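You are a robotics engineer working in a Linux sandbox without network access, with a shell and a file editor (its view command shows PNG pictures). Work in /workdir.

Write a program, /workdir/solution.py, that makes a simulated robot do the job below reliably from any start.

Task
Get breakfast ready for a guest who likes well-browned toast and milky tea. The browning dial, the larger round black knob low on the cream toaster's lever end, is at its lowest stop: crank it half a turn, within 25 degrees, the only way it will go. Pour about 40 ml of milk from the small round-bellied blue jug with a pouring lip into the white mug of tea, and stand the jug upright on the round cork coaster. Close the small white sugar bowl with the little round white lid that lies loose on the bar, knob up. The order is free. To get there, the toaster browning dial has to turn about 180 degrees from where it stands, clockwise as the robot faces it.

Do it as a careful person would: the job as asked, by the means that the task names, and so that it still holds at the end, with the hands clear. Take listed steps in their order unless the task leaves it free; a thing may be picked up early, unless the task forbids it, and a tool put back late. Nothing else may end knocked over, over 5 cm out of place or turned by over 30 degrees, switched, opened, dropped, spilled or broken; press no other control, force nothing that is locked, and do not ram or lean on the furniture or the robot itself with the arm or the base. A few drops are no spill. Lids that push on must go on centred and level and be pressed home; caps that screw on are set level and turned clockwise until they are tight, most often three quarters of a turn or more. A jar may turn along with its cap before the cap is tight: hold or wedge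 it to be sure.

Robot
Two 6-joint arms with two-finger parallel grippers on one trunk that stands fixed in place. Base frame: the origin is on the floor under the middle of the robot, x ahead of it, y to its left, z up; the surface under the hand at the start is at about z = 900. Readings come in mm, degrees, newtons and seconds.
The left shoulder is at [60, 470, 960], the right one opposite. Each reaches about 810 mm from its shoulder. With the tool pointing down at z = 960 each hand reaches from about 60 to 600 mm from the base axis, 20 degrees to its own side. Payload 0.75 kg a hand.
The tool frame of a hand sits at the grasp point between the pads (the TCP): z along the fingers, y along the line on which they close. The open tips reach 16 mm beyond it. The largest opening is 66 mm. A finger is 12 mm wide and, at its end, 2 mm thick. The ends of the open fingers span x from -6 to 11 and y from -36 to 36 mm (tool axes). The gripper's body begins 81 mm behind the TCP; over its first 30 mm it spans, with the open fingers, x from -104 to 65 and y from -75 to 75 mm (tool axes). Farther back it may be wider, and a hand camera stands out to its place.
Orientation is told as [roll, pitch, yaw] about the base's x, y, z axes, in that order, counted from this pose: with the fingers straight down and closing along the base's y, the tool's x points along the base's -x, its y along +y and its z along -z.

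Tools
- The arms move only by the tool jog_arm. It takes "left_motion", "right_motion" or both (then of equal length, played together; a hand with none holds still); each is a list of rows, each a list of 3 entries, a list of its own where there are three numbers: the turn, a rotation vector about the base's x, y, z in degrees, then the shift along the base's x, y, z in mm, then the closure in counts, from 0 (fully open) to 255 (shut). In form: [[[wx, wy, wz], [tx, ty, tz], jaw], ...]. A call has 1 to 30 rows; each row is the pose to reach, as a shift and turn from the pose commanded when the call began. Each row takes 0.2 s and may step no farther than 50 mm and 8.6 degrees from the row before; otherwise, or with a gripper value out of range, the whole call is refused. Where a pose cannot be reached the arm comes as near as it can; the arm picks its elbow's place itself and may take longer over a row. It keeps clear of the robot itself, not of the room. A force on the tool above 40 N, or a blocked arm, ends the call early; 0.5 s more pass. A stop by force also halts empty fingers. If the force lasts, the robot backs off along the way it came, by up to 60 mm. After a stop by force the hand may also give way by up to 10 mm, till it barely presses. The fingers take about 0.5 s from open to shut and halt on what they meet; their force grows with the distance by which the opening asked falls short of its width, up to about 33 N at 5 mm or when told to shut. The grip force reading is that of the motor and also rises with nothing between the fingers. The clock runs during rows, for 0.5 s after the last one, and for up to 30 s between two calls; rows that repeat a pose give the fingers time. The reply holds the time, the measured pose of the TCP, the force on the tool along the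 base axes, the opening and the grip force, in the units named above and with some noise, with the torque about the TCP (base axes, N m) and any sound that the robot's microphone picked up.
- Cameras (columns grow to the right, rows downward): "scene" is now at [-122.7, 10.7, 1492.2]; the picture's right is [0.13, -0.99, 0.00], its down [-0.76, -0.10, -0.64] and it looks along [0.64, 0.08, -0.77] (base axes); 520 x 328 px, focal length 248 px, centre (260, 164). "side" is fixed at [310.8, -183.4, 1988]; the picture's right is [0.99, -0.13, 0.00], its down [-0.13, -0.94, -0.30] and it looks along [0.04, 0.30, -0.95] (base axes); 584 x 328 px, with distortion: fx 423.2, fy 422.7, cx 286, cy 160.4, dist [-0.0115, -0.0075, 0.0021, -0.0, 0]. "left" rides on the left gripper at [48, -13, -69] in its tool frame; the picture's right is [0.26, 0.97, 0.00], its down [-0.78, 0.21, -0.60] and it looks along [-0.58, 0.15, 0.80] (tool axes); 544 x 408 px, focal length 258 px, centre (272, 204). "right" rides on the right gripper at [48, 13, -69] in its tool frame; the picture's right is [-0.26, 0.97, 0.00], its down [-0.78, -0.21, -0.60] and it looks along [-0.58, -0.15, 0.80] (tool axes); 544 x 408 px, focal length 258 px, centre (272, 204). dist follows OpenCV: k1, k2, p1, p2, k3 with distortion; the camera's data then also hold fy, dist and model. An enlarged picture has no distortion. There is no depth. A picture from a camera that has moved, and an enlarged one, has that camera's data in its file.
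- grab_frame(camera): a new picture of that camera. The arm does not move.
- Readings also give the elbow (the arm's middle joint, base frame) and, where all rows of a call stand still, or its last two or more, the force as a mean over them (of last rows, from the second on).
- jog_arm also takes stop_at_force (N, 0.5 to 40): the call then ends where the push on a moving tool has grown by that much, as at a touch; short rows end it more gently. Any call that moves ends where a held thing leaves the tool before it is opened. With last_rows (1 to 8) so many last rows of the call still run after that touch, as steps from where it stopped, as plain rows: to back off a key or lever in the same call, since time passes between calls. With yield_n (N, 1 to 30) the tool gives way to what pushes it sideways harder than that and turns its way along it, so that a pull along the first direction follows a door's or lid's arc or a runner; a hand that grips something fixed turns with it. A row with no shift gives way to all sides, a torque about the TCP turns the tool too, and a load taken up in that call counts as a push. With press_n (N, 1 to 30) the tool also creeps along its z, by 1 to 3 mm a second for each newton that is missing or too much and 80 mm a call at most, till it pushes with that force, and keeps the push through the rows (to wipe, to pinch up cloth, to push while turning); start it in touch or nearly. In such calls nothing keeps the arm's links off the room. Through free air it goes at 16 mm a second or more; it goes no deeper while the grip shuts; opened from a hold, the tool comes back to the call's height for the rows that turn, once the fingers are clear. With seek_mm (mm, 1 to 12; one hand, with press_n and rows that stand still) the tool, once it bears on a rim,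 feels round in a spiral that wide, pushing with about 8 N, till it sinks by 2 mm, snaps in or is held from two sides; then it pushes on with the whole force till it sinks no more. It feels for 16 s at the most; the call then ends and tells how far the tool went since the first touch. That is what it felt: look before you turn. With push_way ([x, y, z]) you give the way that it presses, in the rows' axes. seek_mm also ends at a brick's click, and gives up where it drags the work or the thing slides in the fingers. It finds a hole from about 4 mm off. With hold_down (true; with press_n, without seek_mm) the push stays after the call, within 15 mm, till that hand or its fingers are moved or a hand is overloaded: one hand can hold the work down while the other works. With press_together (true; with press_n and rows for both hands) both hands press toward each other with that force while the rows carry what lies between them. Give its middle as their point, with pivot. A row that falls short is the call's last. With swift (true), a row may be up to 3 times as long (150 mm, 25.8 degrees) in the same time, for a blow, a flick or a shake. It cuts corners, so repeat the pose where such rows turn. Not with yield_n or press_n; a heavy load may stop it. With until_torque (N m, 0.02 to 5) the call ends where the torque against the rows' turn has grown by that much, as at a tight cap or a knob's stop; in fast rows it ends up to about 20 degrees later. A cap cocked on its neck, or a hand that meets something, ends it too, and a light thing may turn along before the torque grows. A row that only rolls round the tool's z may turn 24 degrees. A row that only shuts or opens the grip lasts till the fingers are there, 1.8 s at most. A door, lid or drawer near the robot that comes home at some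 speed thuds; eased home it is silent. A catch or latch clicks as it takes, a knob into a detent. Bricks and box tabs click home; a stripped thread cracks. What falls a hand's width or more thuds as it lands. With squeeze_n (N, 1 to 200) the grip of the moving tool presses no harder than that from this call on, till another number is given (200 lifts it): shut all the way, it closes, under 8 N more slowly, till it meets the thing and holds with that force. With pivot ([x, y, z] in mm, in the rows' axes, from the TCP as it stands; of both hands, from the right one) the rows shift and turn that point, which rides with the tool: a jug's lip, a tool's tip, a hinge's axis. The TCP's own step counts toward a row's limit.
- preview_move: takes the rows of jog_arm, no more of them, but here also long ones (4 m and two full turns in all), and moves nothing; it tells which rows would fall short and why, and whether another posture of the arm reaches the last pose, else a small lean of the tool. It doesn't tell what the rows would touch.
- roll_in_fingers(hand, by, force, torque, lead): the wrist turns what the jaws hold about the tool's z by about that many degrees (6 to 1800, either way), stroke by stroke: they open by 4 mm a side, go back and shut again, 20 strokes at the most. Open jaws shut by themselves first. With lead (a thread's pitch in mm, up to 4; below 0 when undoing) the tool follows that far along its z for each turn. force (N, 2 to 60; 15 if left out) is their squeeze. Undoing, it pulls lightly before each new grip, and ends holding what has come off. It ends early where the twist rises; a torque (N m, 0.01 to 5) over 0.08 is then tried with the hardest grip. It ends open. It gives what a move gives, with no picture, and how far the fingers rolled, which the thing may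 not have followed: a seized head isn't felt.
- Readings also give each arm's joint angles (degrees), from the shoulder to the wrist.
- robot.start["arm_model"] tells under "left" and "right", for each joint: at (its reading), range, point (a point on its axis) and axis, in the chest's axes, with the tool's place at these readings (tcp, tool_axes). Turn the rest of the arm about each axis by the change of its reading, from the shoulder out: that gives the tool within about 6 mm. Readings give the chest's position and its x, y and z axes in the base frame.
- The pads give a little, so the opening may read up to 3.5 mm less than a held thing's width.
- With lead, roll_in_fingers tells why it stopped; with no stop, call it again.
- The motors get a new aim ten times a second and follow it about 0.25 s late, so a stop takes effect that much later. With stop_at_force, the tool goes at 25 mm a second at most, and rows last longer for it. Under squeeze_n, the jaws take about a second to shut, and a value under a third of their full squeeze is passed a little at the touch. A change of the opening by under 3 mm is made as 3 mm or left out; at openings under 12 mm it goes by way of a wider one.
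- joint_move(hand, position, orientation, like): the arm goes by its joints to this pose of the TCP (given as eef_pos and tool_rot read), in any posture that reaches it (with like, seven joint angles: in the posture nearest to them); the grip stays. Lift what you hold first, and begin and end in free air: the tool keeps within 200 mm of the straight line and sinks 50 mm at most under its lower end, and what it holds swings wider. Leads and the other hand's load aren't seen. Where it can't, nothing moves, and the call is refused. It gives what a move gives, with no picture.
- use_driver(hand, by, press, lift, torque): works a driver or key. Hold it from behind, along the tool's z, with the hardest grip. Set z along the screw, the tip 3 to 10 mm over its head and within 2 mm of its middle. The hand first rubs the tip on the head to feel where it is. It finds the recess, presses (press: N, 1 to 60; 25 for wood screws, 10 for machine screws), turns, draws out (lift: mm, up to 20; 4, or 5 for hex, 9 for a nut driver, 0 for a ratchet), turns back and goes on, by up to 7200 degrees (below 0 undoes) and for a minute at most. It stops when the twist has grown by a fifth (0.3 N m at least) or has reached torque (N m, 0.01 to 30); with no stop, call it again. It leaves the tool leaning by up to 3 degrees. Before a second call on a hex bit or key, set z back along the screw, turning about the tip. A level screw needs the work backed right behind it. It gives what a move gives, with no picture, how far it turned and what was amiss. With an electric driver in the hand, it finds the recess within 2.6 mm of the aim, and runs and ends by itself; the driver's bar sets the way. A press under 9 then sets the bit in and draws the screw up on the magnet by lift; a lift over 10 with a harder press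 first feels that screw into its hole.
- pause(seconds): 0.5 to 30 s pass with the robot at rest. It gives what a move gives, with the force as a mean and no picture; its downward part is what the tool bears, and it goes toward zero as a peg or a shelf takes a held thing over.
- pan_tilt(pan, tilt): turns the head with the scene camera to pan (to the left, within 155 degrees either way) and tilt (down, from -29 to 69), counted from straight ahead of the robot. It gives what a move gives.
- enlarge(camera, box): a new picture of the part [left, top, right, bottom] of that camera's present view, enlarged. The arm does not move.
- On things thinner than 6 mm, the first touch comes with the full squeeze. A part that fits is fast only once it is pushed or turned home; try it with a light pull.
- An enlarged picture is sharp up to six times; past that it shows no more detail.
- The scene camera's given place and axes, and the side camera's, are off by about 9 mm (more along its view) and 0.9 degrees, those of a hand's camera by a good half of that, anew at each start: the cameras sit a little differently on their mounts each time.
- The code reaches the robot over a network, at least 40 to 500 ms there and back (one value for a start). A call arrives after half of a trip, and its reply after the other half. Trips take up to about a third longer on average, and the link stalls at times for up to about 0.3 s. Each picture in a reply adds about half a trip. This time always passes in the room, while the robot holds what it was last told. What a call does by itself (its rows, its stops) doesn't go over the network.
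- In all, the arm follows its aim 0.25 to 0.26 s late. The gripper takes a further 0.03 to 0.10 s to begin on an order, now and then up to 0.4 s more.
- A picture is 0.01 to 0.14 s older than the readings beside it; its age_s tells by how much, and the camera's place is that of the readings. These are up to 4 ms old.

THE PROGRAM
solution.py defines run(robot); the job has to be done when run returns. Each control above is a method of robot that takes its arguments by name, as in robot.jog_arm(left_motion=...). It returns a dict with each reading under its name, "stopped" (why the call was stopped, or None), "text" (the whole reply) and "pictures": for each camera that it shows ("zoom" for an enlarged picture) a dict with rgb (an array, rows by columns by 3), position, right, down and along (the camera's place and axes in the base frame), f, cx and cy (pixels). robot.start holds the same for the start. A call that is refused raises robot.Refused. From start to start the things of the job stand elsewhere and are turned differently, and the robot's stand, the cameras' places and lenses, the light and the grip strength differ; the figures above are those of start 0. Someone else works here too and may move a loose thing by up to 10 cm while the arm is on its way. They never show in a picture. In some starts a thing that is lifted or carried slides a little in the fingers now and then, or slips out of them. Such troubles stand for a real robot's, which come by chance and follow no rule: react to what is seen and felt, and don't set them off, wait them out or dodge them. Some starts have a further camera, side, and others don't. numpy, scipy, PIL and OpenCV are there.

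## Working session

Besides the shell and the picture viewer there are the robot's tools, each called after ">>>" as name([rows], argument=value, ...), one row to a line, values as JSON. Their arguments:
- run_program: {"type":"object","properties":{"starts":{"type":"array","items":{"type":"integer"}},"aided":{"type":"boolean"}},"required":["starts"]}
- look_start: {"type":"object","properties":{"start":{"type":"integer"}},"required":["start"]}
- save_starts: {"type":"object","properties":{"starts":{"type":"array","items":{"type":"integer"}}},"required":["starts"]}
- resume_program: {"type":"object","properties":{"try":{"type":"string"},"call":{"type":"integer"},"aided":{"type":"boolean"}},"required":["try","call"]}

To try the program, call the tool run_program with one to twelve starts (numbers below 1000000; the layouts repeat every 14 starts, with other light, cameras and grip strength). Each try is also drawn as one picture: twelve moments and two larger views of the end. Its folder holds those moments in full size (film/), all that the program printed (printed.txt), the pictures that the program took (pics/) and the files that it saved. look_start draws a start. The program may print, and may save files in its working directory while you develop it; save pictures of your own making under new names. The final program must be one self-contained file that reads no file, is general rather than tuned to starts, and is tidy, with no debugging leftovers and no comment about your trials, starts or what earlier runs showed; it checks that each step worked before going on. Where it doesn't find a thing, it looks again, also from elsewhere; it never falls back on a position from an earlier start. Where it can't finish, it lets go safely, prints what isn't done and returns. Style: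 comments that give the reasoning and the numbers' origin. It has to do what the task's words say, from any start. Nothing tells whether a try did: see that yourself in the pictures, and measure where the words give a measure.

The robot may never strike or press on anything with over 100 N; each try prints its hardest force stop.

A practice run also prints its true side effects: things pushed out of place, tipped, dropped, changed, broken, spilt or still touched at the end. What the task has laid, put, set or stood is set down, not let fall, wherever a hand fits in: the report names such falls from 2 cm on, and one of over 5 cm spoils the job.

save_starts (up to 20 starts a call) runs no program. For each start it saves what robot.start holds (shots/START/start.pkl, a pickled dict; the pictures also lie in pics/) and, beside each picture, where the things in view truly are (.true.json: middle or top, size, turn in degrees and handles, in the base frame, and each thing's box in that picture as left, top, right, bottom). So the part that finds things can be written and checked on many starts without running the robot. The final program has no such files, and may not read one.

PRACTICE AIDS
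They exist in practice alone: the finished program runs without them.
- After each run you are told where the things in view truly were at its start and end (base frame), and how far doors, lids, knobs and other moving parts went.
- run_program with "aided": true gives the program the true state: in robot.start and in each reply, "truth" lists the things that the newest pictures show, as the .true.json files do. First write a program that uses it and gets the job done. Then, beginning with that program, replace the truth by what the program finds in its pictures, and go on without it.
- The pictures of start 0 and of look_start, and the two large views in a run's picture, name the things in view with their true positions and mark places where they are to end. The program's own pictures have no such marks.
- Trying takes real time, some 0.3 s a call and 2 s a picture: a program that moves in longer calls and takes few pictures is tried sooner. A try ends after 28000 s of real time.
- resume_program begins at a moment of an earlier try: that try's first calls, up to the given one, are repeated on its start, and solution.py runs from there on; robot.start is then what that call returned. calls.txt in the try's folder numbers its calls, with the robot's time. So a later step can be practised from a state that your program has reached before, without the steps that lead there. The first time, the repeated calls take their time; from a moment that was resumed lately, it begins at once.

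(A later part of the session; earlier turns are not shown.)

```bash
cd /workdir && cat src/f_bar.py
```

```text
# ------------------------------------------------ the bar: map and ways across

def about(pose, point, cov):
    """The covariance of a pose whose errors are known about another point."""
    matrix = lever(origin(pose) - point)
    return matrix @ cov @ matrix.T


def apart(one, other):
    return norm((origin(one) - origin(other))[..., :2], axis=-1)


def grounded(pose, eye, height):
    """A fit is least sure along the line of sight: slides it along that line to a known height."""
    ray = origin(pose) - eye
    return standing(shift(*(ray * (height - pose[2, 3]) / ray[2])) @ pose, height)


class Bar:
    """Keeps the map of the things, and takes the hands safely from place to place."""

    GAZES = [{"pan": 0, "tilt": 42}, {"pan": 20, "tilt": 38}, {"pan": -20, "tilt": 46}]  # the first shows all of the bar
    LIFT = 20  # of a load over the bar: the coaster's height, and twice what the arm may be off in height

    def __init__(self, robot):
        self.robot = robot
        self.arms = [Arm(robot, "left"), Arm(robot, "right")]
        self.things = job_things()
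        self.mug, self.jug, self.bowl, self.toaster, self.lid, self.coaster = self.things
        self.taken_from, self.taken_at = None, None  # where the held thing stood, and where on it the TCP lay

    def begin(self):
        for arm in self.arms:
            calibrated = arm.calibrate()
            self.park(arm)
            if not calibrated:  # the fingers now have another background
                arm.calibrate()
        self.robot.pan_tilt(**self.GAZES[0])
        self.update()

    # Looking with the head

    def head_picture(self, data):
        picture = Picture(data, camera_pose(data))
        corners = grid(*[(-0.8, 0.8)] * 3)
        for arm in self.arms:
            centres, radii = arm.spheres(arm.q)
            rest = (6, 7, *range(14, len(radii)))  # the fingers' own shape is finer than their spheres
            picture.hide(np.eye(4), [centres[i] + radii[i] * corners for i in rest])
            picture.hide(arm.pose, finger_parts(arm.width))
            if arm.held:
                arm.held.pose = arm.pose @ arm.grip
        return picture

    def head(self):
        return Camera(self.robot, "scene", self.head_picture, 0.9)

    def screen(self, picture, thing, pose):
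        """Masks the things that are held or stand between this one and the camera, and the jug on the coaster."""
        for other in (self.mug, self.jug, self.bowl, self.lid):
            if other is not thing and other.pose is not None:
                nearer = apart(other.pose, picture.pose) < apart(pose, picture.pose) - 30
                on_top = thing is self.coaster and apart(other.pose, pose) < 60
                if nearer or on_top or any(arm.held is other for arm in self.arms):
                    picture.hide(other.pose, other.shape.parts)
        return picture

    def close_up(self, camera, thing, pose):
        return self.screen(camera.close_up(apply(pose, thing.shape.middle)), thing, pose)

    def inspect(self, camera, thing, pose, least):
        """The thing's fit in a close-up of that place, or None."""
        return thing.identify(self.close_up(camera, thing, pose), pose, camera.doubt(pose, 7, 1.5), least)

    def search(self, camera, thing):
        """A thing in plain view has a quality of 0.65 or more; grain, shadows and unlike things give under 0.4."""
        fits = []
        for pose in thing.candidates(camera.wide, COUNTER):
            fits += filter(None, [self.inspect(camera, thing, pose, 0.55)])
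            if fits and fits[-1].quality > 0.75:  # other things' outlines match far less
                break
        return max(fits, key=Fit.merit, default=None)

    def find(self, thing, camera):
        """Looks where the thing was, then all over the bar; tells whether it was seen."""
        if thing is self.lid and self.bowl.shape is CLOSED_BOWL:
            thing.pose, thing.seen = self.seat(), self.bowl.seen
            return thing.seen
        if thing is self.lid and thing.pose is not None and thing.pose[2, 3] >= COUNTER + SEAT:
            thing.pose = None  # it isn't on the bowl, whose bare rim looks much like it
        fit = thing.pose is not None and self.inspect(camera, thing, standing(thing.pose, thing.pose[2, 3]), 0.45)
        fit = fit or self.search(camera, thing)
        thing.seen = bool(fit)
        if fit:
            on_coaster = thing is self.jug and self.coaster.pose is not None and apart(fit.pose, self.coaster.pose) < 45
            thing.shape = fit.shape
            thing.pose = grounded(fit.pose, camera.whole.eye, COUNTER + COASTER.height * on_coaster)
        return thing.seen

    def seat(self):
        """The lid's pose on the bowl."""
        return shift(*apply(self.bowl.pose, [0, 0, SEAT]))

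    def update(self):
        """Someone may have moved any of the things."""
        camera = self.head()
        for thing in self.things:
            self.find(thing, camera)

    def other_views(self):
        for gaze in self.GAZES[1:]:
            self.robot.pan_tilt(**gaze)
            yield self.head()
        for arm in self.arms:  # from above, nothing hides behind another thing
            self.travel(arm, shift(320, 240 * arm.outward, 1150) @ pointing(-25 * arm.outward, 90))
            yield Camera(self.robot, arm.side, arm.placed, 3)
            self.park(arm)

    def need(self, *things):
        """Looks from elsewhere for those of these things that the last look has missed."""
        if not all(thing.seen for thing in things):
            with suppress(Trouble):
                for camera in self.other_views():
                    if all([thing.seen or self.find(thing, camera) for thing in things]):
                        break
            self.robot.pan_tilt(**self.GAZES[0])
            for arm in self.arms:
                self.park(arm)
        for thing in things:
            if not thing.seen:
                raise Blocked(f"the {thing.name} is not to be seen")

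    # Looking with a hand

    def sight(self, arm, thing, share=0.15):
        """Fits the thing in the hand's picture; corrects the arm's error and the thing's place.

        Returns the picture, placed so that it agrees with the map, or None if
        the thing isn't there or less than that share of it shows.
        """
        picture = self.screen(arm.picture(), thing, thing.pose)
        effect = -lever(origin(thing.pose) - origin(arm.pose)) @ arm.effect(arm.q)
        cov = effect @ arm.cov @ effect.T + spread(*thing.doubt)
        fit = locate(picture, thing.shape, thing.pose, cov)
        if fit.quality < 0.45 or fit.seen < share or fit.surprise > 6:
            return None
        relative = inv(arm.pose) @ fit.pose
        arm.learn(fit, effect, cov)
        # What the arm's error doesn't explain is the thing's own.
        middle = apply(arm.pose @ relative, thing.shape.middle)
        thing.pose = standing(arm.pose @ relative, thing.pose[2, 3])
        thing.pose[:2, 3] += (middle - apply(thing.pose, thing.shape.middle))[:2]
        picture.pose = thing.pose @ inv(fit.pose) @ picture.pose
        return picture

    def expect(self, arm, thing):
        picture = self.sight(arm, thing)
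        if not picture:
            raise Moved(thing)
        return picture

    def check_grip(self, arm):
        """Measures how the held thing sits in the fingers now."""
        picture, expected = arm.picture(), arm.pose @ arm.grip
        for mm, degrees in ((2, 3), (5, 12)):
            cov = about(expected, origin(arm.pose), spread(mm, mm, mm, degrees, degrees, degrees))
            fit = locate(picture, arm.held.shape, expected, cov)
            if fit.quality > 0.5 and arm.width > 10:
                arm.held.pose, arm.grip = fit.pose, inv(arm.pose) @ fit.pose
                if apply(arm.grip, self.taken_at)[2] > 7:  # the fingers reach 14 mm past the jug's middle
                    raise Trouble(f"the {arm.held.name} has slid toward the fingers' ends")
                return
        raise Trouble(f"the {arm.held.name} is not in the fingers as it was")

    def watch_load(self, arm, camera):
        """Corrects the arm's error by where the head sees the thing in its fingers."""
        arm.refresh()
        expected = arm.pose @ arm.grip
        effect = lever(origin(expected) - origin(arm.pose)) @ arm.effect(arm.q)
        cov = effect @ arm.cov @ effect.T + camera.doubt(expected, 1.5, 1)
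        fit = locate(self.close_up(camera, arm.held, expected), arm.held.shape, expected, cov)
        if fit.quality > 0.5 and fit.seen > 0.25 and fit.surprise < 5:
            arm.learn(fit, effect, cov)

    def confirm(self, camera, thing):
        """The head's close-up of a thing that a hand may partly hide; None if too little shows."""
        picture = self.close_up(camera, thing, thing.pose)
        fit = locate(picture, thing.shape, thing.pose, camera.doubt(thing.pose, 5, 3))
        if fit.seen < 0.25:
            return None
        if fit.quality < 0.33:  # the arm's shadow alone brings it down to 0.45
            raise Moved(thing)
        thing.pose = grounded(fit.pose, picture.eye, thing.pose[2, 3])
        picture.pose = thing.pose @ inv(fit.pose) @ picture.pose
        return picture

    # Keeping clear

    def clearance(self, arm, q, grip=None, load=None, ignore=()):
        """The least distance of hand, forearm and load from the things on the bar; loads pass over the coaster."""
        centres, radii = arm.spheres(q, grip, load.spheres if load else ())
        ignore = [*ignore, load, self.coaster] if load else ignore
        hand = len(HAND_SPHERES)
        least = (centres[..., :hand, 2] - radii[:hand] - COUNTER).min(-1)
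        known = [thing for thing in self.things if thing.pose is not None]
        blocks = [(thing.pose, block) for thing in known if thing not in ignore for block in thing.blocks]
        # Behind the job's things stand kettle, teapot and the like: stay out, or 260 mm above.
        back = max([thing.pose[0, 3] for thing in known] + [450]) + 115
        blocks.append((shift(back, 0, COUNTER), (500, 0, 500, 1500, 0, 260)))
        for pose, (x, y, half_x, half_y, corner, height) in blocks:
            local = (centres - origin(pose)) @ pose[:3, :3]
            aside = norm(np.maximum(abs(local[..., :2] - (x, y)) - (half_x, half_y), 0), axis=-1) - corner
            above = local[..., 2] - height
            distance = np.where((aside > 0) & (above > 0), np.hypot(aside, above), np.maximum(aside, above))
            least = np.minimum(least, (distance - radii).min(-1))
        return least

    def travel(self, arm, goal, bent=1):
        """Goes up, across and down to that tool pose, no higher than it takes to keep clear."""
        start, routes = arm.pose, []
        for height in (0, *range(1025, 1280, 25)):
            first, last = (arm.raised(end, height - end[2, 3]) for end in (start, goal))
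            up, down = arm.solve(straight(start, first, 12)), arm.solve(straight(last, goal, 12), bent)
            across = arm.solve(arm.sweep(first, last)) if arm.held else np.linspace(up[-1], down[0], 40)
            path = np.vstack([up, across, down])
            clear = self.clearance(arm, path, arm.grip, arm.held)
            # Only next to its ends may the way be as narrow as they are.
            tool = origin(arm.forward(path))
            wanted = np.minimum.reduce([np.full(len(path), 30)] + [
                clear[end] - 3 + 0.1 * norm(tool - tool[end], axis=1) for end in (0, -1)])
            if abs(np.diff(path, axis=0)).max() < 45:  # no joint has to swing round through its end
                routes.append((min(0, (clear - wanted).min()), -height, up, across, down))
                if routes[-1][0] == 0:
                    break
        shortfall, _, up, across, down = max(routes, key=lambda route: route[:2], default=(-99,) * 5)
        if shortfall < -15:
            raise Trouble(f"there is no clear way for the {arm.side} arm")
        if arm.held:
            arm.follow(np.vstack([up, across, down]))
        else:
            arm.follow(up, 30)
            arm.jump(down[0])
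            arm.follow(down, 25)

    def carry(self, arm, goal):
        """Travels with the load just over the bar for the longest free stretch, so that it can't fall far."""
        ends = [shift(0, 0, COUNTER + self.LIFT - (end @ arm.grip)[2, 3]) @ end for end in (arm.pose, goal)]
        low = arm.sweep(*ends)
        q = arm.solve(low)
        free = (self.clearance(arm, q, arm.grip, arm.held) > 30) & (arm.slack(q) > 0)
        stretches = np.split(low, np.flatnonzero(np.diff(free)) + 1)[0 if free[0] else 1::2]
        stretch = max(stretches, key=len, default=low[:1])
        if apart(stretch[0] @ arm.grip, stretch[-1] @ arm.grip) > 50:
            for pose in (stretch[0], stretch[-1]):
                if stride(step_between(arm.pose, pose[None])) > 10:
                    self.travel(arm, pose)
        self.travel(arm, goal)

    def park(self, arm):
        """High up and out to the side, where the arm hides nothing from the head."""
        rest = shift(290, 520 * arm.outward, 1215) @ pointing(10 * arm.outward, 70)
        if norm(origin(arm.pose) - origin(rest)) < 60:
            return
        if any(thing.pose is not None for thing in self.things):
            self.travel(arm, rest)
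        else:
            arm.jump(arm.solve(rest, 1))

    # Taking and leaving

    def take(self, arm, thing, tool, way, widths):
        """Grips the thing at the tool pose that `tool()` gives, coming along `way`, and lifts it."""
        def short(distance):
            return shift(*(-distance * unit(way))) @ tool()

        # The first look is from far enough for the arm's whole error.
        self.travel(arm, arm.raised(short(105), 15))
        for distance in (45, 0):
            self.expect(arm, thing)
            arm.glide(short(distance), 12)
            arm.settle(short(distance))
        self.expect(arm, thing)
        arm.settle(tool())
        if norm(origin(arm.pose) - origin(tool())) > 5:
            raise Trouble(f"the hand doesn't get to the {thing.name}")
        arm.set_jaw(SHUT)
        if not widths[0] < arm.width < widths[1]:
            raise Trouble(f"the fingers closed to {arm.width} mm, which doesn't fit the {thing.name}")
        arm.held, arm.grip = thing, inv(arm.pose) @ thing.pose
        self.taken_from, self.taken_at = thing.pose, origin(inv(arm.grip))
        self.check_grip(arm)
        arm.glide(arm.raised(arm.pose, self.LIFT), 8)
        self.check_grip(arm)

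    def leave(self, arm, place):
        """Lowers the held thing from just above that pose, and lets go."""
        if (arm.pose @ arm.grip)[2, 3] > place[2, 3] + 8:
            arm.settle(shift(0, 0, 12) @ place @ inv(arm.grip), origin(arm.grip))
        arm.touch_down(place @ inv(arm.grip))
        arm.held.pose, arm.held = place, None
        self.withdraw(arm)

    def withdraw(self, arm):
        if arm.jaw == SHUT:
            arm.set_jaw(AJAR if arm.width < 30 else OPEN)
        if self.clearance(arm, arm.q) < 60:
            arm.back_off()
        if arm.jaw != OPEN:
            arm.set_jaw(OPEN)
        self.park(arm)

    def let_go(self):
        """After trouble: what is still held goes back to where it stood, and the hands go clear."""
        for arm in self.arms:
            for _ in range(3):  # the way back may meet trouble of its own
                with suppress(Trouble):
                    if arm.held and arm.width < 10:
                        arm.held.pose, arm.held = standing(arm.pose @ arm.grip, COUNTER), None
                    if arm.held:
                        with suppress(Trouble):
                            self.check_grip(arm)
                        if norm(origin(arm.pose @ arm.grip) - origin(self.taken_from)) > 35:
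                            self.carry(arm, shift(0, 0, self.LIFT) @ self.taken_from @ inv(arm.grip))
                        self.leave(arm, self.taken_from)
                    else:
                        self.withdraw(arm)
                    break
```

```bash
cd /workdir && cat src/g_milk.py
```

```text
# -------------------------------------------------------------------- milk

def neck_grip(dip, aside):
    """The tool's pose on the jug: the fingers dip by `dip` and point `aside` degrees off the lip's way.

    The belly (75 mm) is wider than the hand opens, the neck (58 mm) is not. At
    a height of 89 the pads bear on both sides of the waist, so the jug can't swing.
    """
    return shift(0, 0, 89) @ pointing(180 + aside, dip) @ shift(-3, 0, -2)


class Hold:
    """One arm's hold of the jug; grip is the jug's pose in the tool frame."""

    # Dips, and the angles off the lip at which the fingers then pass handle and lip by 3 mm or more.
    ANGLES = [(dip, side * aside) for dip, asides in ((55, (0, 25, 48, 140, 180)), (45, (0, 25, 47, 140, 160)),
                                                      (35, (0, 30, 140, 180)), (25, (0, 22)))
              for aside in asides for side in ((1, -1) if aside % 180 else (1,))]

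    def __init__(self, arm, dip, aside, grip=None):
        self.arm, self.dip, self.aside = arm, dip, aside
        self.grip = inv(neck_grip(dip, aside)) if grip is None else grip
        self.tool = inv(self.grip)
        self.way = pointing(180 + aside, min(dip, 38))[:3, 2]  # just steep enough to pass over the handle

    def as_seen(self):
        """The same hold, with the jug as it was last seen in the fingers."""
        return Hold(self.arm, self.dip, self.aside, self.arm.grip)


LIP = np.array([-39.0, 0, 100])
BORE = 33.9  # the mug's inner radius where the tea stands
# What the jug can hold (ml) at a tilt, reckoned from its inner profile.
TILTS, HOLDS_ML = np.array([(40, 185), (45, 168), (50, 145), (55, 119), (60, 91), (65, 65), (70, 41), (75, 22),
                            (80, 8), (86, 0)]).T
DRY_TILT = 48  # the jug would have to be well over half full to run at this tilt


def pouring(mug, azimuth, skew, tilt):
    """The jug's pose when tilted toward `azimuth`, with its lip `skew` degrees off that way.

    The lip is 11 mm short of the mug's middle, since the stream runs forward,
    and so high that the jug's shoulder passes the rim by 15 mm.
    """
    height = MUG.height + np.interp(tilt, (30, 40, 50, 60, 70), (68, 49, 36, 26, 22))
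    return shift(*origin(mug)) @ rz(azimuth) @ shift(-11, 0, height) @ ry(tilt) @ rz(180 + skew) @ shift(*-LIP)


def tea_level(picture, mug):
    """Height of the tea in the mug: the topmost edge on the far inner wall. None if it doesn't show.

    Clear tea makes a darker step there and milky tea a paler one, so any change of tone counts.
    """
    heights = np.arange(48, 89, 0.25)
    around = shift(*origin(mug)) @ rz(bearing(origin(mug) - picture.eye) + around_zero(68, 3))
    wall = apply(around, [(BORE, 0, height) for height in heights])
    ray = picture.eye - wall
    at_rim = wall + ray * ((mug[2, 3] + MUG.height - wall[..., 2]) / ray[..., 2])[..., None]
    pixels, _ = picture.project(wall)
    shown = picture.shows(pixels) & (norm((at_rim - origin(mug))[..., :2], axis=-1) < BORE - 2)
    shown = np.logical_and.accumulate(shown[:, ::-1], 1)[:, ::-1]  # in view all the way down from the rim
    tones = picture.sample(pixels)
    change, shown, heights = tones[:, 6:] - tones[:, :-6], shown[:, :-6], heights[3:-3]
    strength = np.array([norm(np.median(change[column, i], 0)) if column.sum() >= 10 else np.nan
                         for i, column in enumerate(shown.T)])
    edges = np.flatnonzero(strength > 0.06)  # the bare wall gives under 0.035, the tea's edge 0.1 to 0.4
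    if not len(edges) or edges[-1] < 8 or np.isnan(strength[edges[-1] - 8]):
        return None
    near = slice(edges[-1] - 8, edges[-1] + 4)
    return heights[near][np.flatnonzero(strength[near] > strength[near].max() / 2)[-1]] - 1  # the edge is 2 mm wide


def effort(ease):
    """What a step with that much room costs in a plan; an easy one costs 1."""
    return 1 + (np.clip(16 - ease, 0, 20) / 6) ** 2 + 30 * (ease < 0) + 1000 * (ease < -4)


class Milk:
    """Pours the milk and stands the jug on the coaster.

    Often no one hold reaches jug, mug and coaster. The jug is then set down on
    the way and taken anew, perhaps by the other hand. Choices are compared by
    their ease: the least room to any limit of the arm or to any thing, in
    degrees or steps of about 2 mm.
    """

    name = "the milk"
    AMOUNT = 40
    CENTRED = 14  # the jug's foot is wholly on the coaster up to 23 mm off its middle

    def __init__(self, bar):
        self.bar, self.jug, self.mug, self.coaster = bar, bar.jug, bar.mug, bar.coaster
        self.holds = [Hold(arm, *angles) for arm in bar.arms for angles in Hold.ANGLES]
        self.first_level, self.poured = None, 0.0
        self.clear_view = None  # the poses of mug and camera at the last look with empty hands
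        self.tilt = DRY_TILT  # the steepest so far

    # Planning

    def ease(self, hold, tools, ignore=()):
        q = hold.arm.solve(tools, 1)
        ease = hold.arm.slack(q)
        fine = ease > -4
        ease[fine] = np.minimum(ease[fine], self.bar.clearance(hold.arm, q[fine], hold.grip, self.jug, ignore) / 1.5)
        return ease

    def effort_at(self, hold, places):
        """Of taking or leaving the jug at each of these poses; the 2 stands for the risk in any such step."""
        moves = (np.eye(4), shift(*(-60 * hold.way)), shift(0, 0, self.bar.LIFT))
        ease = self.ease(hold, np.stack([places @ move @ hold.tool for move in moves])).min(0)
        return 2 + effort(ease) + 0.03 * abs(hold.dip - 45)  # at 45 the hand's camera sees the jug best

    def best_pour(self, hold):
        """Effort, azimuth and skew of the best way to pour with this hold.

        Tilting a little beside the lip turns the fingers outward and so gains
        reach; up to 35 degrees the lip is still the rim's lowest part.
        """
        if abs(hold.aside) > 90:  # from the lip's side the hand would be in the mug's way
            return np.inf, 0, 0
        azimuth, skew = grid(np.arange(0, 360, 10), np.sign(hold.aside) * np.array([0, 10, 20, 27, 33])).T
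        jugs = np.stack([pouring(self.mug.pose, azimuth, skew, tilt) for tilt in (DRY_TILT, 58, 70, 82)])
        handle = apply(self.mug.pose, [(46, 0, 78), (58, 0, 77), (68, 0, 66)])
        centres = apply(jugs, self.jug.spheres[:, :3])
        over_handle = (norm(centres[..., None, :] - handle, axis=-1).min(-1) - self.jug.spheres[:, 3]).min(-1)
        ease = np.minimum(self.ease(hold, jugs @ hold.tool, [self.mug]), over_handle / 1.5 - 1).min(0)
        efforts = effort(ease) + (skew / 18) ** 2 - 0.002 * ease
        best = efforts.argmin()
        return efforts[best], azimuth[best], skew[best]

    def places(self):
        """Poses to set the jug down at: on the coaster, and on bare spots in among the job's things."""
        others = [thing.pose for thing in self.bar.things if thing.pose is not None and thing is not self.jug]
        among = [thing.pose[:2, 3] for thing in self.bar.things if thing.seen and thing is not self.bar.toaster]
        hull = cv2.convexHull(np.float32(among))
        spots = [shift(x, y, COUNTER) for x, y in grid(np.arange(280, 640, 40), around_zero(480, 40))
                 if cv2.pointPolygonTest(hull, (x, y), True) > -10
                 and apart(np.array(others), shift(x, y, 0)).min() > 105]
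        spots = [shift(*apply(self.coaster.pose, [0, 0, COASTER.height]))] + spots[::len(spots) // 30 + 1]
        return np.concatenate([spot @ rz(np.arange(0, 360, 15)) for spot in spots])

    def outlook(self, allowed):
        """Places for the jug, and the effort still to come from each: after the pour, and before it."""
        places = self.places()
        table = np.array([self.effort_at(hold, places) for hold in self.holds])

        def relayed(efforts):
            for _ in range(2):
                efforts = np.minimum(efforts, (table + (table + efforts).min(1, keepdims=True)).min(0))
            return efforts

        after = before = relayed(np.where(apart(places, self.coaster.pose) < 1, 0, np.inf))
        if self.due():
            pours = np.array([self.best_pour(hold)[0] for hold in self.holds])
            before = relayed((table + (pours + (table + after).min(1))[:, None]).min(0))
        chosen = allowed(places) if allowed else slice(None)
        return places[chosen], after[chosen], before[chosen]

    def next_step(self, hold, outlook):
        """The least effort still to come in this hold, and the place to set the jug down at; None to pour first."""
        places, after, before = outlook
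        leaving = self.effort_at(hold, places)
        efforts = leaving + (before if self.due() else after)
        pouring_now = self.best_pour(hold)[0] + (leaving + after).min() if self.due() else np.inf
        if pouring_now < min(efforts.min() + 1, 1000):
            return pouring_now, None
        return efforts.min(), places[efforts.argmin()].copy()

    # Measuring

    def due(self):
        return self.poured < self.AMOUNT - 6 and self.tilt < TILTS[-1]

    def measure(self, camera, most=np.inf):
        """Reads from the tea's rise how much is poured; False if the reading fails or can't be true."""
        picture = self.bar.confirm(camera, self.mug)
        if not picture:
            return False
        if not any(arm.held for arm in self.bar.arms):
            self.clear_view = self.mug.pose, picture.pose
        elif self.clear_view and apart(self.mug.pose, self.clear_view[0]) < 6:
            # The mug stands still, but the arm's shadow can pull its fit off by 3 mm, which is 10 ml.
            self.mug.pose, picture.pose = self.clear_view
        level = tea_level(picture, self.mug.pose)
        if not level:
            return False
        self.first_level = self.first_level or level
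        poured = (level - self.first_level) * np.pi * BORE ** 2 / 1000
        plausible = self.poured - 8 < poured < self.poured + most
        if plausible:
            self.poured = poured
        return plausible

    def out_of_view(self, arm, pose, eye):
        """The nearest pose at which hand and jug leave the mug's mouth open to the head camera."""
        offsets = grid(around_zero(125, 25), around_zero(125, 25), [0, 40, 80])
        q = arm.solve(shift(*offsets.T) @ pose)
        centres, radii = arm.spheres(q, arm.grip, self.jug.spheres)
        mouth = apply(self.mug.pose, [0, 0, MUG.height])
        free = (norm(np.cross(centres - mouth, unit(eye - mouth)), axis=-1) - radii).min(-1)
        room = np.minimum(arm.slack(q) - 10, self.bar.clearance(arm, q, arm.grip, self.jug) - 15)
        return shift(*offsets[np.argmax(np.minimum(free, 35) - 0.1 * norm(offsets, axis=1) - 999 * (room < 0))]) @ pose

    # Doing

    def next_tilt(self):
        """Aims a little short. Until milk is seen to run, no step can give more than 30 ml."""
        wanted = 0.85 * (self.AMOUNT - self.poured) if self.poured > 5 else 30
        return max(np.interp(wanted - np.interp(self.tilt, TILTS, HOLDS_ML), -HOLDS_ML, TILTS), self.tilt + 1)

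    def pour(self, hold):
        """Tilts step by step till there is enough, or till the jug has turned in the fingers beyond the arm's reach."""
        bar, arm = self.bar, hold.arm
        _, *way = self.best_pour(hold)

        def tool(tilt):
            return pouring(self.mug.pose, *way, tilt) @ inv(arm.grip)

        def slack():
            return arm.slack(arm.solve(tool(np.array([DRY_TILT, self.next_tilt()])))).min()

        def hover():
            """So high that the jug's foot is above the mug's rim."""
            return arm.raised(tool(DRY_TILT), 38)

        def tip(end, pace):
            tilts = np.linspace(lean(arm.pose @ arm.grip), end, 10)[1:]
            arm.follow(arm.solve(tool(tilts)), pace)

        def rise():
            if lean(arm.pose @ arm.grip) > DRY_TILT + 3:
                tip(DRY_TILT, 15)
            arm.glide(hover(), 10)

        def look(most):
            """Measures the milk, and tells whether the jug could stay over the mug for that."""
            bar.check_grip(arm)
            camera = bar.head()
            bar.watch_load(arm, camera)
            if self.measure(camera, most):
                return True
            rise()
            bar.travel(arm, self.out_of_view(arm, hover(), camera.whole.eye))
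            if not self.measure(bar.head()):
                raise Trouble("the tea's level is not to be seen")
            return False

        # The jug comes upright, with the wrist where it will be for the pour and its foot 20 mm over the mug.
        upright = rz(bearing(hover()[:3, 2]) - bearing(hold.tool[:3, 2])) @ hold.tool
        upright = shift(*(arm.wrist(hover()) - arm.wrist(upright))) @ upright
        upright = arm.raised(upright, COUNTER + MUG.height + 20 - (upright @ arm.grip)[2, 3])
        bar.carry(arm, upright)
        bar.check_grip(arm)
        bar.watch_load(arm, bar.head())
        _, *way = self.best_pour(hold.as_seen())
        least_slack = min(slack(), 1) - 2
        self.tilt -= 1.5 * (self.poured > 5)  # by so much the same tilt may read differently from last time
        try:
            bar.travel(arm, hover())
            in_place = look(8)
            for _ in range(12):
                if self.poured > self.AMOUNT - 3 or self.tilt >= TILTS[-1]:
                    break
                if not in_place:
                    bar.travel(arm, hover())
                    bar.check_grip(arm)
                if slack() < least_slack:
                    break
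                if lean(arm.pose @ arm.grip) < DRY_TILT + 3:
                    arm.glide(tool(DRY_TILT), 6)
                    arm.settle(tool(DRY_TILT), apply(arm.grip, LIP), 1.5)
                    tip(max(DRY_TILT, self.tilt - 3), 8)
                tilt, before = self.next_tilt(), self.tilt
                tip(tilt, 4)
                arm.send([arm.aim] * 8)  # 2 s for the stream to end
                self.tilt = max(lean(arm.pose @ arm.grip), before + 0.5)
                in_place = look(np.interp(before, TILTS, HOLDS_ML) - np.interp(tilt, TILTS, HOLDS_ML) + 12)
        finally:
            if arm.width > 10:
                if apart(arm.pose @ arm.grip @ shift(*LIP), self.mug.pose) < 30:
                    rise()
                bar.travel(arm, upright)
        bar.check_grip(arm)

    def set_down(self, arm, place):
        bar = self.bar
        on_coaster = apart(place, self.coaster.pose) < 1
        bar.carry(arm, arm.raised(place @ inv(arm.grip), bar.LIFT))
        bar.check_grip(arm)
        camera = bar.head()
        bar.watch_load(arm, camera)
        if on_coaster and bar.confirm(camera, self.coaster):
            place[:2, 3] = self.coaster.pose[:2, 3]
        bar.leave(arm, place)

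    def on_coaster(self):
        return apart(self.jug.pose, self.coaster.pose) < self.CENTRED

    def lack(self):
        """What is still to be done, by a new look; empty if nothing."""
        self.bar.need(self.jug, self.mug, self.coaster)
        self.measure(self.bar.head())
        if self.poured < self.AMOUNT - 6:
            return f"only {max(self.poured, 0):.0f} ml of milk are in the tea"
        return "" if self.on_coaster() else "the jug is not on the coaster"

    def do(self, allowed=None):
        """Takes the jug once, pours if that is due, and sets it down; if given, only at allowed places."""
        if not allowed and not self.due() and self.on_coaster():
            raise Blocked("the jug is empty")
        bar, jug, outlook = self.bar, self.jug, self.outlook(allowed)
        efforts = [self.effort_at(hold, jug.pose[None])[0] for hold in self.holds]
        efforts = [first + self.next_step(hold, outlook)[0] if first < 1000 and len(outlook[0]) else np.inf
                   for hold, first in zip(self.holds, efforts)]
        if min(efforts) > 1000:
            raise Blocked("the hands can't bring the jug to both the mug and the coaster")
        hold = self.holds[np.argmin(efforts)]
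        bar.take(hold.arm, jug, lambda: jug.pose @ hold.tool, rotate(jug.pose, hold.way), (52, 63))
        for _ in range(5):  # the jug may turn in the fingers, and things may be moved: each step is planned anew
            rest, place = self.next_step(hold.as_seen(), outlook)
            if rest > 1000:
                break
            try:
                if place is not None:
                    return self.set_down(hold.arm, place)
                self.pour(hold.as_seen())
            except Moved as moved:
                if not bar.find(moved.thing, bar.head()):
                    raise
                outlook = self.outlook(allowed)
        raise Trouble("this hold of the jug leads no further")
```

```bash
cd /workdir && cat src/h_dial.py src/i_lid.py src/z_run.py; cat build.sh; cat tmp/dev.py; cat tmp/lib.py; cat tmp/n7.py; cat tmp/x22.py
```

```text
# -------------------------------------------------------------------- dial

class Dial:
    """Turns the browning dial in strokes, and reads its white mark after each.

    The dial is only 38 mm above the bar, too low for a level hand. So the fingers
    dip by 30 degrees, the most at which the hand stays clear of the toaster's
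    lever, and the hand swings on a cone about the dial's axis.
    """

    name = "the dial"
    GOAL, NEAR_ENOUGH = 180, 8  # the task allows 25
    DIP, GAP = 30, 2.0  # gap: from the fingers' upper corners to the toaster
    ROLLS = np.arange(-30, 36, 5)  # farther round, the hand comes within 10 mm of the bar

    def __init__(self, bar, milk):
        self.bar, self.toaster, self.milk = bar, bar.toaster, milk
        self.mark, self.turned = None, 0.0

    def tool(self, roll, back=0):
        """The way back rises steeply, to lift the wrist over what stands behind it."""
        axis = self.toaster.pose @ shift(0, 0, DIAL_HEIGHT) @ rx(roll)
        return axis @ shift(-self.GAP - 0.7 * back, 0, 1 + 0.7 * back) @ pointing(0, self.DIP) @ shift(1.1, 0, -16)

    def plan(self):
        """The best free stroke: its first and last roll, the roll to come and go at, the arm and its wrist's bend."""
        plans = []
        for arm in self.bar.arms:
            for bent in (-1, 1):
                q = arm.solve(np.stack([self.tool(self.ROLLS, back) for back in (0, 10, 35, 70)]), bent)
                ease = np.minimum(arm.slack(q) + 3, self.bar.clearance(arm, q, ignore=[self.toaster]))
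                for i, j in zip(*np.triu_indices(len(self.ROLLS), 3)):
                    entry = i + ease[:, i:j + 1].min(0).argmax()
                    least = min(ease[:2, i:j + 1].min(), ease[:, entry].min())
                    strokes = np.ceil(self.GOAL / (self.ROLLS[j] - self.ROLLS[i]))
                    if least > 7:
                        plans.append((min(least, 16) - 3 * strokes, *self.ROLLS[[i, j, entry]], arm, bent))
        return plans and max(plans, key=lambda plan: plan[0])[1:]

    def read_mark(self, picture):
        """Follows the white line that runs from 3 to 10 mm out on the dial's face."""
        angles = np.arange(0, 360, 2)
        face = self.toaster.pose @ shift(-DIAL_DEPTH, 0, DIAL_HEIGHT)
        pixels, _ = picture.project(apply(face @ rx(angles), [(0, 0, r) for r in np.arange(4.5, 9)]))
        light = np.sort(picture.sample(pixels)[..., 0] - 9 * ~picture.shows(pixels), 1)[:, 1:-1].mean(1)
        light = np.maximum(light - np.median(light), 0)
        if light.max() < 0.15:  # even in the hand's shadow it gives 0.4
            raise Trouble("the dial's mark is not to be seen")
        off = wrap(angles - angles[light.argmax()])
        mark = angles[light.argmax()] + np.average(off, weights=light ** 2 * (abs(off) < 25))
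        if self.mark is not None:
            self.turned += wrap(mark - self.mark)
        self.mark = mark

    def swing(self, arm, start, end, back, pace):
        if abs(end - start) > 1:
            arm.follow(arm.solve(self.tool(np.linspace(start, end, 13)[1:], back)), pace)

    def lack(self):
        return f"the dial has turned {self.turned:.0f} degrees" * bool(abs(self.GOAL - self.turned) > self.NEAR_ENOUGH)

    def do(self):
        bar = self.bar
        bar.need(self.toaster)
        plan = self.plan()
        if not plan:
            # The hand is 180 wide, and the jug's handle stands 75 off its axis.
            if not bar.jug.seen or abs(bar.jug.pose[1, 3] - self.toaster.pose[1, 3]) > 180:
                raise Blocked("there is no room for a hand at the dial")
            bar.need(bar.mug, bar.coaster)
            self.milk.do(lambda places: abs(places[:, 1, 3] - self.toaster.pose[1, 3]) > 190)
            return
        first, last, entry, arm, bent = plan
        bar.travel(arm, self.tool(entry, 110), bent)
        arm.set_jaw(AJAR)
        for back in (45, 10):
            bar.expect(arm, self.toaster)
            arm.glide(self.tool(entry, back), 10)
        self.read_mark(bar.expect(arm, self.toaster))
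        roll = entry
        for _ in range(16):
            if not self.lack():
                break
            rest = self.GOAL - self.turned
            stroke = rest / np.ceil(abs(rest) / (last - first + 3))
            start = (first + last - stroke) / 2
            self.swing(arm, roll, start, 10, 25)
            bar.expect(arm, self.toaster)
            arm.glide(self.tool(start), 5)
            bar.expect(arm, self.toaster)
            arm.settle(self.tool(start), (0, 0, 12))
            arm.set_jaw(SHUT)
            roll = start + stroke * (arm.width > 12)  # narrower, the fingers have missed the dial
            self.swing(arm, start, roll, 0, 18)
            arm.set_jaw(AJAR)
            arm.glide(self.tool(roll, 10), 8)
            self.read_mark(bar.expect(arm, self.toaster))
        self.swing(arm, roll, entry, 10, 25)
        bar.withdraw(arm)


# --------------------------------------------------------------------- lid

class Lid:
    """Takes the lid by its knob and sets it into the sugar bowl, whose mouth is 1.4 mm wider all round."""

    name = "the lid"

    def __init__(self, bar):
        self.bar, self.lid, self.bowl = bar, bar.lid, bar.bowl

    def tool(self, azimuth, dip):
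        """The knob's widest part, at a height of 30.5, lies 7 mm behind the fingers' ends."""
        return shift(0, 0, 30.5) @ pointing(azimuth, dip) @ shift(-3, 0, -9)

    def best(self, arm, place, dip):
        """Ease and azimuth of the best way for that hand to stand over that place."""
        azimuths = np.arange(-180, 180, 10)
        tools = shift(*origin(place)) @ self.tool(azimuths, dip)
        q = arm.solve(np.stack([tools, tools @ shift(0, 0, -100)]), 1)
        ease = np.minimum(np.minimum(arm.slack(q), 30), self.bar.clearance(arm, q, ignore=[self.lid])).min(0)
        ease = ease - 0.03 * abs(q[0, :, 3]) - 0.03 * abs(q[0, :, 5])  # the wrist is truest near its middle
        return ease.max(), azimuths[ease.argmax()]

    def plan(self):
        plans, places = [], (self.lid.pose, self.bar.seat())
        for arm in self.bar.arms:
            for dip in (50, 60, 70, 80):
                (take, first), (leave, second) = (self.best(arm, place, dip) for place in places)
                plans.append((min(take, leave) - 0.1 * abs(dip - 65), arm, dip, first, second))
        ease, *plan = max(plans, key=lambda plan: plan[0])
        if ease < -3:
            raise Blocked("no hand reaches both the lid and the sugar bowl")
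        return plan

    def lack(self):
        """A lid that rests on the rim with its flange stands 3.5 mm too high and leans by 5 degrees."""
        bar = self.bar
        bar.need(self.bowl, self.lid)
        if self.bowl.shape is BOWL:
            return "the lid is not on the sugar bowl"
        # Lid and bowl are fitted each for itself, to see how they lie to each other.
        camera, seat = bar.head(), bar.seat()
        picture = bar.close_up(camera, self.bowl, self.bowl.pose)
        lid = locate(picture, LID, seat, camera.doubt(seat, 6, 1) + spread(0, 0, 2, 3, 3, 0))
        picture.hide(lid.pose, LID.parts)
        bowl = locate(picture, BOWL, self.bowl.pose, camera.doubt(self.bowl.pose, 4, 1))
        offset = np.cross(origin(lid.pose) - apply(bowl.pose, [0, 0, SEAT]), unit(origin(seat) - picture.eye))
        if norm(offset) < 2.8 and lean(lid.pose) < 3.5:
            return ""
        self.lid.pose = grounded(lid.pose, picture.eye, seat[2, 3] + 3)
        return "the lid lies askew on the sugar bowl"

    def do(self):
        bar, lid = self.bar, self.lid
        arm, dip, first, second = self.plan()
        tool = self.tool(first, dip)
        bar.take(arm, lid, lambda: shift(*origin(lid.pose)) @ tool, tool[:3, 2], (12, 24))
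        self.bowl.shape = BOWL

        def place():
            return bar.seat() @ rz(second + 90 - bearing(inv(arm.grip)[:3, 1]))

        def above(height, aside=0):
            return shift(*rotate(rz(second), [-0.4 * abs(aside), aside, height])) @ place() @ inv(arm.grip)

        # The lid hides what is under it, so the hand first looks at the bowl from beside it.
        sides = arm.solve(np.array([above(25, aside) for aside in (-70, 70)]))
        room = np.minimum(arm.slack(sides), bar.clearance(arm, sides, arm.grip, lid, [self.bowl]))
        bar.carry(arm, arm.true(sides[room.argmax()]))
        bar.check_grip(arm)
        bar.expect(arm, self.bowl)
        arm.glide(above(22), 10)
        bar.check_grip(arm)
        bar.confirm(bar.head(), self.bowl)
        bar.sight(arm, self.bowl, 0.05)
        bar.leave(arm, place())


# --------------------------------------------------------------- the whole job

def work(bar, job):
    """Works at a job till a look shows it done. Tells what it still lacks, and whether a hand was put to it."""
    lack, worked = f"{job.name} could not be checked", False
    for tries_left in reversed(range(7)):  # the milk alone may need three holds
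        try:
            lack = job.lack()
            if not lack or not tries_left:
                break
            job.do()
        except Blocked as blocked:
            return f"{lack} ({blocked})", worked
        except Trouble as trouble:
            print(f"Trouble with {job.name}: {trouble}.")
            bar.let_go()
        worked = True
        bar.update()
    return lack, worked


def run(robot):
    bar = Bar(robot)
    milk = Milk(bar)
    dial = Dial(bar, milk)
    with suppress(Trouble):
        bar.begin()
    for _ in range(3):  # later rounds check that all still holds, and retry what was blocked
        # The dial comes first, since the coaster often lies in front of it.
        lacks, worked = zip(*[work(bar, job) for job in (dial, milk, Lid(bar))])
        if not any(worked):
            break
    if any(lacks):
        print(f"Not done: {'; '.join(filter(None, lacks))}.")
    else:
        print(f"Done: dial turned {dial.turned:.0f} degrees, {milk.poured:.0f} ml poured, jug and lid in place.")
#!/bin/bash
# dev build: ./build.sh [tmp/xN.py]     final build: ./build.sh final
cd /workdir
if [ "$1" = final ]; then cat src/*.py > solution.py; else cat tmp/watchdog.py src/*.py tmp/dbg.py tmp/dev.py "$@" > solution.py; fi; python3 -m py_compile solution.py
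import pickle, time, builtins, traceback
np.set_printoptions(suppress=True,linewidth=220,precision=1,legacy='1.25')
LOG=[]; _detail=open('detail.txt','w',buffering=1)
def note(*a): builtins.print(SPY.n if SPY else 0,*a,file=_detail)
def print(*a,**k): builtins.print(SPY.n if SPY else 0,*[x.replace('; the commanded pose is now the measured one','').replace(' (the readings are from after the stop)','') if isinstance(x,str) else x for x in a],**k); note('>>',*a)
class Spy:
    def __init__(s,r): s.r=r; s.start=r.start; s.Refused=r.Refused; s.n=0; s.t=0; s.real={}
    def __getattr__(s,name):
        def f(**k):
            t0=time.time(); r=getattr(s.r,name)(**k); s.n+=1; s.real[name]=s.real.get(name,0)+time.time()-t0; s.t=r.get('t',s.t)
            if r.get('stopped'): note('STOPPED',r['stopped'])
            if 'heard' in r['text']: note([l for l in r['text'].split('\n') if 'heard' in l])
            LOG.append(('call',s.n,name,k,{a:b for a,b in r.items() if a not in('truth',)})); return r
        return f
SPY=None
_locate=locate
def locate(picture,shape,prior,cov):
    f=_locate(picture,shape,prior,cov)
    name=([k for k in ('JUG','MUG','BOWL','LID','COASTER','PANEL','CLOSED_BOWL') if globals()[k] is shape]+['plain'])[0]
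    LOG.append(('fit',SPY.n,name,dict(f=picture.f,cx=picture.centre[0],cy=picture.centre[1]),picture.pose,np.packbits(picture.hidden),prior,cov,f.pose,f.quality))
    note('  fit',name,'hand' if picture.f<400 else 'head',sys._getframe(1).f_code.co_name,'q%.2f s%.2f z%.1f'%(f.quality,f.seen,f.surprise),f.step)
    return f
import sys
def spy(cls,name,after,loud=False):
    old=getattr(cls,name)
    def new(self,*a,**k):
        r=old(self,*a,**k); (print if loud else note)(name,*after(self,r,*a,**k)); return r
    setattr(cls,name,new)
spy(Arm,'settle',lambda s,r,pose,point=(0,0,0),w=1:(apply(s.pose,point)-apply(pose,point),step_between(pose,s.pose)[3:]))
spy(Arm,'touch_down',lambda s,r,pose:(step_between(pose,s.pose),))
spy(Arm,'set_jaw',lambda s,r,j:(j,s.width))
spy(Arm,'calibrate',lambda s,r:(r,step_between(s.mount,s.camera)))
spy(Dial,'read_mark',lambda s,r,p:(round(s.mark),round(s.turned)))
spy(Dial,'plan',lambda s,r:(r and (r[:3],r[3].side,r[4]),))
spy(Lid,'plan',lambda s,r:(r[0].side,r[1:]))
spy(Milk,'measure',lambda s,r,*a:(r,s.first_level,'ml %.1f tilt %.1f'%(s.poured,s.tilt)))
_take=Bar.take
def take(self,arm,thing,tool,way,w):
    g=inv(thing.pose)@tool(); print('take',thing.name,arm.side,origin(thing.pose)[:2],'dip',round(lean(g)-90),'aside',round(wrap(bearing(g[:3,2])-180))); _take(self,arm,thing,tool,way,w); note('grip vs plan',step_between(inv(g),arm.grip))
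Bar.take=take
_pour=Milk.pour
def pour(self,hold):
    print('pour',np.array(self.best_pour(hold))); _pour(self,hold); print('poured %.1f tilt %.1f'%(self.poured,self.tilt))
Milk.pour=pour
_tl=tea_level
def tea_level(p,m):
    r=_tl(p,m); LOG.append(('tea',SPY.n,p.pose,np.packbits(p.hidden),m,r)); note('  tea',r); return r
spy(Bar,'travel',lambda s,r,arm,goal,bent=1:(arm.side,step_between(goal,arm.pose),'clear',s.clearance(arm,arm.q,arm.grip,arm.held).round()))
spy(Bar,'update',lambda s,r:[(t.name,t.seen,None if t.pose is None else origin(t.pose)) for t in s.things])
spy(Bar,'begin',lambda s,r:[(t.name,t.seen,None if t.pose is None else origin(t.pose)) for t in s.things])
_run=run
def devrun(robot,body):
    global SPY
    SPY=Spy(robot); t=time.time()
    try: body(SPY)
    finally: pickle.dump(LOG,open('log.pkl','wb')); print('robot t',round(SPY.t),'real',round(time.time()-t),'cpu',round(time.process_time()))
def run(robot): devrun(robot,_run)
import sys, json, glob, pickle, time
for _f in sorted(glob.glob('/workdir/src/[a-y]_*.py')): exec(compile(open(_f).read(),_f,'exec'))
np.set_printoptions(suppress=True,linewidth=200,precision=2)
def load(f):
    p=json.load(open(f[:-4]+'.json')); p['rgb']=cv2.imread(f)[...,::-1].copy(); return p
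def truth(s):
    T={}
    for f in glob.glob(f'/workdir/shots/{s%14}/pics/*.true.json'):
        for t in json.load(open(f))['things']: T.setdefault(t['name'],t)
    return T
exec(open('/workdir/tmp/dbg.py').read())
def logof(run): return pickle.load(open(f'/workdir/runs/{run}/log.pkl','rb'))
def fits(L,name=None):
    calls={e[1]:e for e in L if e[0]=='call'}
    for e in L:
        if e[0]=='fit' and name in (None,e[2]):
            pics=calls[e[1]][4]['pictures']
            if not pics: continue
            d=list(pics.values())[0]; p=Picture(d,e[4]); p.hidden=np.unpackbits(e[5])[:p.hidden.size].reshape(p.hidden.shape)
            yield e[1],p,e[6],e[7],e[8],e[9]
def plot(series,title='',W=520,H=400,line=False):
    im=np.full((H,W,3),255,np.uint8); X=np.concatenate([s[0] for s in series]); Y=np.concatenate([s[1] for s in series])
    x0,x1,y0,y1=X.min(),X.max()+1e-6,Y.min(),Y.max()+1e-6
    f=lambda x,y:(int(45+(x-x0)/(x1-x0)*(W-60)),int(H-25-(y-y0)/(y1-y0)*(H-45)))
    def ticks(a,b):
        st=10**np.floor(np.log10((b-a)/4)); st*=[1,2,5,10][np.searchsorted([1.5,3,7],(b-a)/5/st)]; return np.arange(np.ceil(a/st),b/st)*st
    for t in ticks(x0,x1): cv2.line(im,f(t,y0),f(t,y1),(225,)*3); cv2.putText(im,'%g'%t,(f(t,y0)[0]-10,H-8),0,.38,(0,0,0))
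    for t in ticks(y0,y1): cv2.line(im,f(x0,t),f(x1,t),(225,)*3); cv2.putText(im,'%.3g'%t,(3,f(x0,t)[1]+4),0,.38,(0,0,0))
    for x,y,c,fill in series:
        if line and len(x)>1: cv2.polylines(im,[np.array([f(a,b) for a,b in zip(x,y)])],False,c,1,cv2.LINE_AA)
        if fill is not None:
            for a,b in zip(x,y): cv2.circle(im,f(a,b),3,c,-1 if fill else 1,cv2.LINE_AA)
    cv2.putText(im,title,(60,14),0,.5,(0,0,0)); return im
def tile(ims,cols,name='m.png'):
    H=max(a.shape[0] for a in ims); W=max(a.shape[1] for a in ims); ims=[np.pad(a,((0,H-a.shape[0]),(0,W-a.shape[1]),(0,0))) for a in ims]
    while len(ims)%cols: ims.append(0*ims[0])
    cv2.imwrite(name,np.vstack([np.hstack(ims[i:i+cols]) for i in range(0,len(ims),cols)])[...,::-1])
from h1 import *
bar=fake(0)
def refit(p,tool,S,exp):
    cov=about(exp,origin(tool),spread(2,2,2,3,3,3)); best=locate(p,S,exp,cov); first=best.quality
    if best.quality<0.8:
        cov=about(exp,origin(tool),spread(4,4,4,8,8,8)); F=[best]
        offs=rotate(tool,grid(around_zero(9,1.5),[-1.5,0,1.5],around_zero(9,1.5)))
        for a in (-24,-18,-12,-6,0,6,12):
            st=tool@ry(a)@inv(tool)@exp
            st=shift(*offs[rate(p,S,st,offs,1.5).argmax()])@st
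            F.append(Fit(p,S,st,st,cov,(4,3,3,2,2,1.5,1,1)))
        best=max(F,key=lambda f:evidence(p,S,f.pose))
    return best,first
for run in sys.argv[1:]:
    L=logof(run); C={e[1]:e for e in L if e[0]=='call'}
    lines=open(f'../runs/{run}/detail.txt').read().split('\n')
    ns={int(l.split()[0]) for l in lines if 'JUG hand check_grip' in l}; takes=[int(l.split()[0]) for l in lines if 'take jug' in l]
    print(run); done=set(); cur=None
    for n,p,prior,cov,pose,q in fits(L,'JUG'):
        if n in ns and n not in done:
            done.add(n); arm=bar.arms['right' in C[n][4]['pictures']]; tool=p.pose@inv(arm.mount); t=max(x for x in takes if x<n)
            if t!=cur: cur=t; g0=g=inv(tool)@pose; print('\n  take',t,'q%.2f'%q,end=''); 
            t0=time.time(); f,first=refit(p,tool,JUG,tool@g); last=g; g=inv(tool)@f.pose
            if f.quality<.75 or norm(step_between(last,g)[3:])>2.5 or q<.7:
                print(f' | {n}: q{q:.2f}/{first:.2f}>{f.quality:.2f} {(apply(g,[0,0,89])-apply(g0,[0,0,89])).round(0).astype(int)} r{step_between(g0,g)[3:].round().astype(int)}',end='')
    print()
def body(robot):
    bar=Bar(robot); milk=Milk(bar); bar.begin(); jug=bar.jug
    for trial in range(7):
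        if not jug.seen: print('jug lost'); break
        H=[]
        for dip,h,d in ((45,86,12),(35,83,7)):
          for arm in bar.arms:
            for a in (0,22,-22,180,160,-160,142,-142):
                hold=Hold(arm,dip,a,inv(shift(0,0,h)@pointing(180+a,dip)@shift(-3,0,d))); hold.way=hold.tool[:3,2]; H.append(hold)
        e=[milk.effort_at(k,jug.pose[None])[0] for k in H]
        if min(e)>30: print('no hold'); break
        hold=H[np.argmin(e)]; arm=hold.arm; phase='take'; out=[]; p0=origin(jug.pose)
        def state():
            s=step_between(hold.tool,inv(arm.grip)); return f'| {rotate(rz(-180-hold.aside),s[:3]).round()} {norm(s[3:]):.0f}d w{arm.width}'
        try:
            _take(bar,arm,jug,lambda: jug.pose@hold.tool, rotate(jug.pose,hold.way),(48,65)); out.append(state())
            phase='up'; arm.glide(arm.raised(shift(0,0,100)@arm.pose,0)); bar.check_grip(arm); out.append(state())
            phase='down'; arm.glide(shift(0,0,25)@bar.taken_from@inv(arm.grip)); bar.check_grip(arm); out.append(state()); bar.leave(arm,bar.taken_from)
        except Trouble as t:
            out+=['| in',phase,'z%.0f'%(arm.pose[2,3]-985),str(t)[-90:-45]]; bar.let_go()
        bar.find(jug,bar.head())
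        print(arm.side[0],hold.dip,hold.aside,*out,'moved',rotate(rz(-180-hold.aside-heading(jug.pose)),origin(jug.pose)-p0)[:2].round())
def run(robot): devrun(robot,body)
```

```bash
cd /workdir && ls runs | tail -30; sed -n 1,400p runs/018_start39/printed.txt | head -80; wc -l runs/018_start39/detail.txt
```

```text
013_start24
013_start26
013_start27
014_start21
014_start5
015_start0
016_start15
016_start17
016_start21
016_start5
017_start15
017_start17
017_start18
017_start21
017_start22
017_start24
017_start26
017_start27
017_start5
017_start9
018_start15
018_start21
018_start22
018_start26
018_start29
018_start31
018_start39
018_start44
018_start48
018_start5
88 take jug right [423.1  56.9] dip 45 aside -47
105 pour [  5.1 140.  -33. ]
191 poured 40.6 tilt 77.7
218 take jug left [402.4  -2.6] dip 45 aside -140
257 take lid right [ 436.7 -374. ] dip 60 aside -160
275 Trouble with the lid: the sugar bowl is not where it was.
298 take lid right [ 436.6 -370.8] dip 60 aside -160
316 Trouble with the lid: the sugar bowl is not where it was.
338 take lid right [ 437.6 -369.1] dip 60 aside -160
361 Trouble with the lid: the sugar bowl is not where it was.
381 take lid right [ 439.  -368.2] dip 60 aside -160
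402 Trouble with the lid: the sugar bowl is not where it was.
422 take lid right [ 439.8 -367.5] dip 60 aside -160
547 Not done: the lid could not be checked (the lid is not to be seen).
547 robot t 780 real 1099 cpu 63
418 runs/018_start39/detail.txt
```

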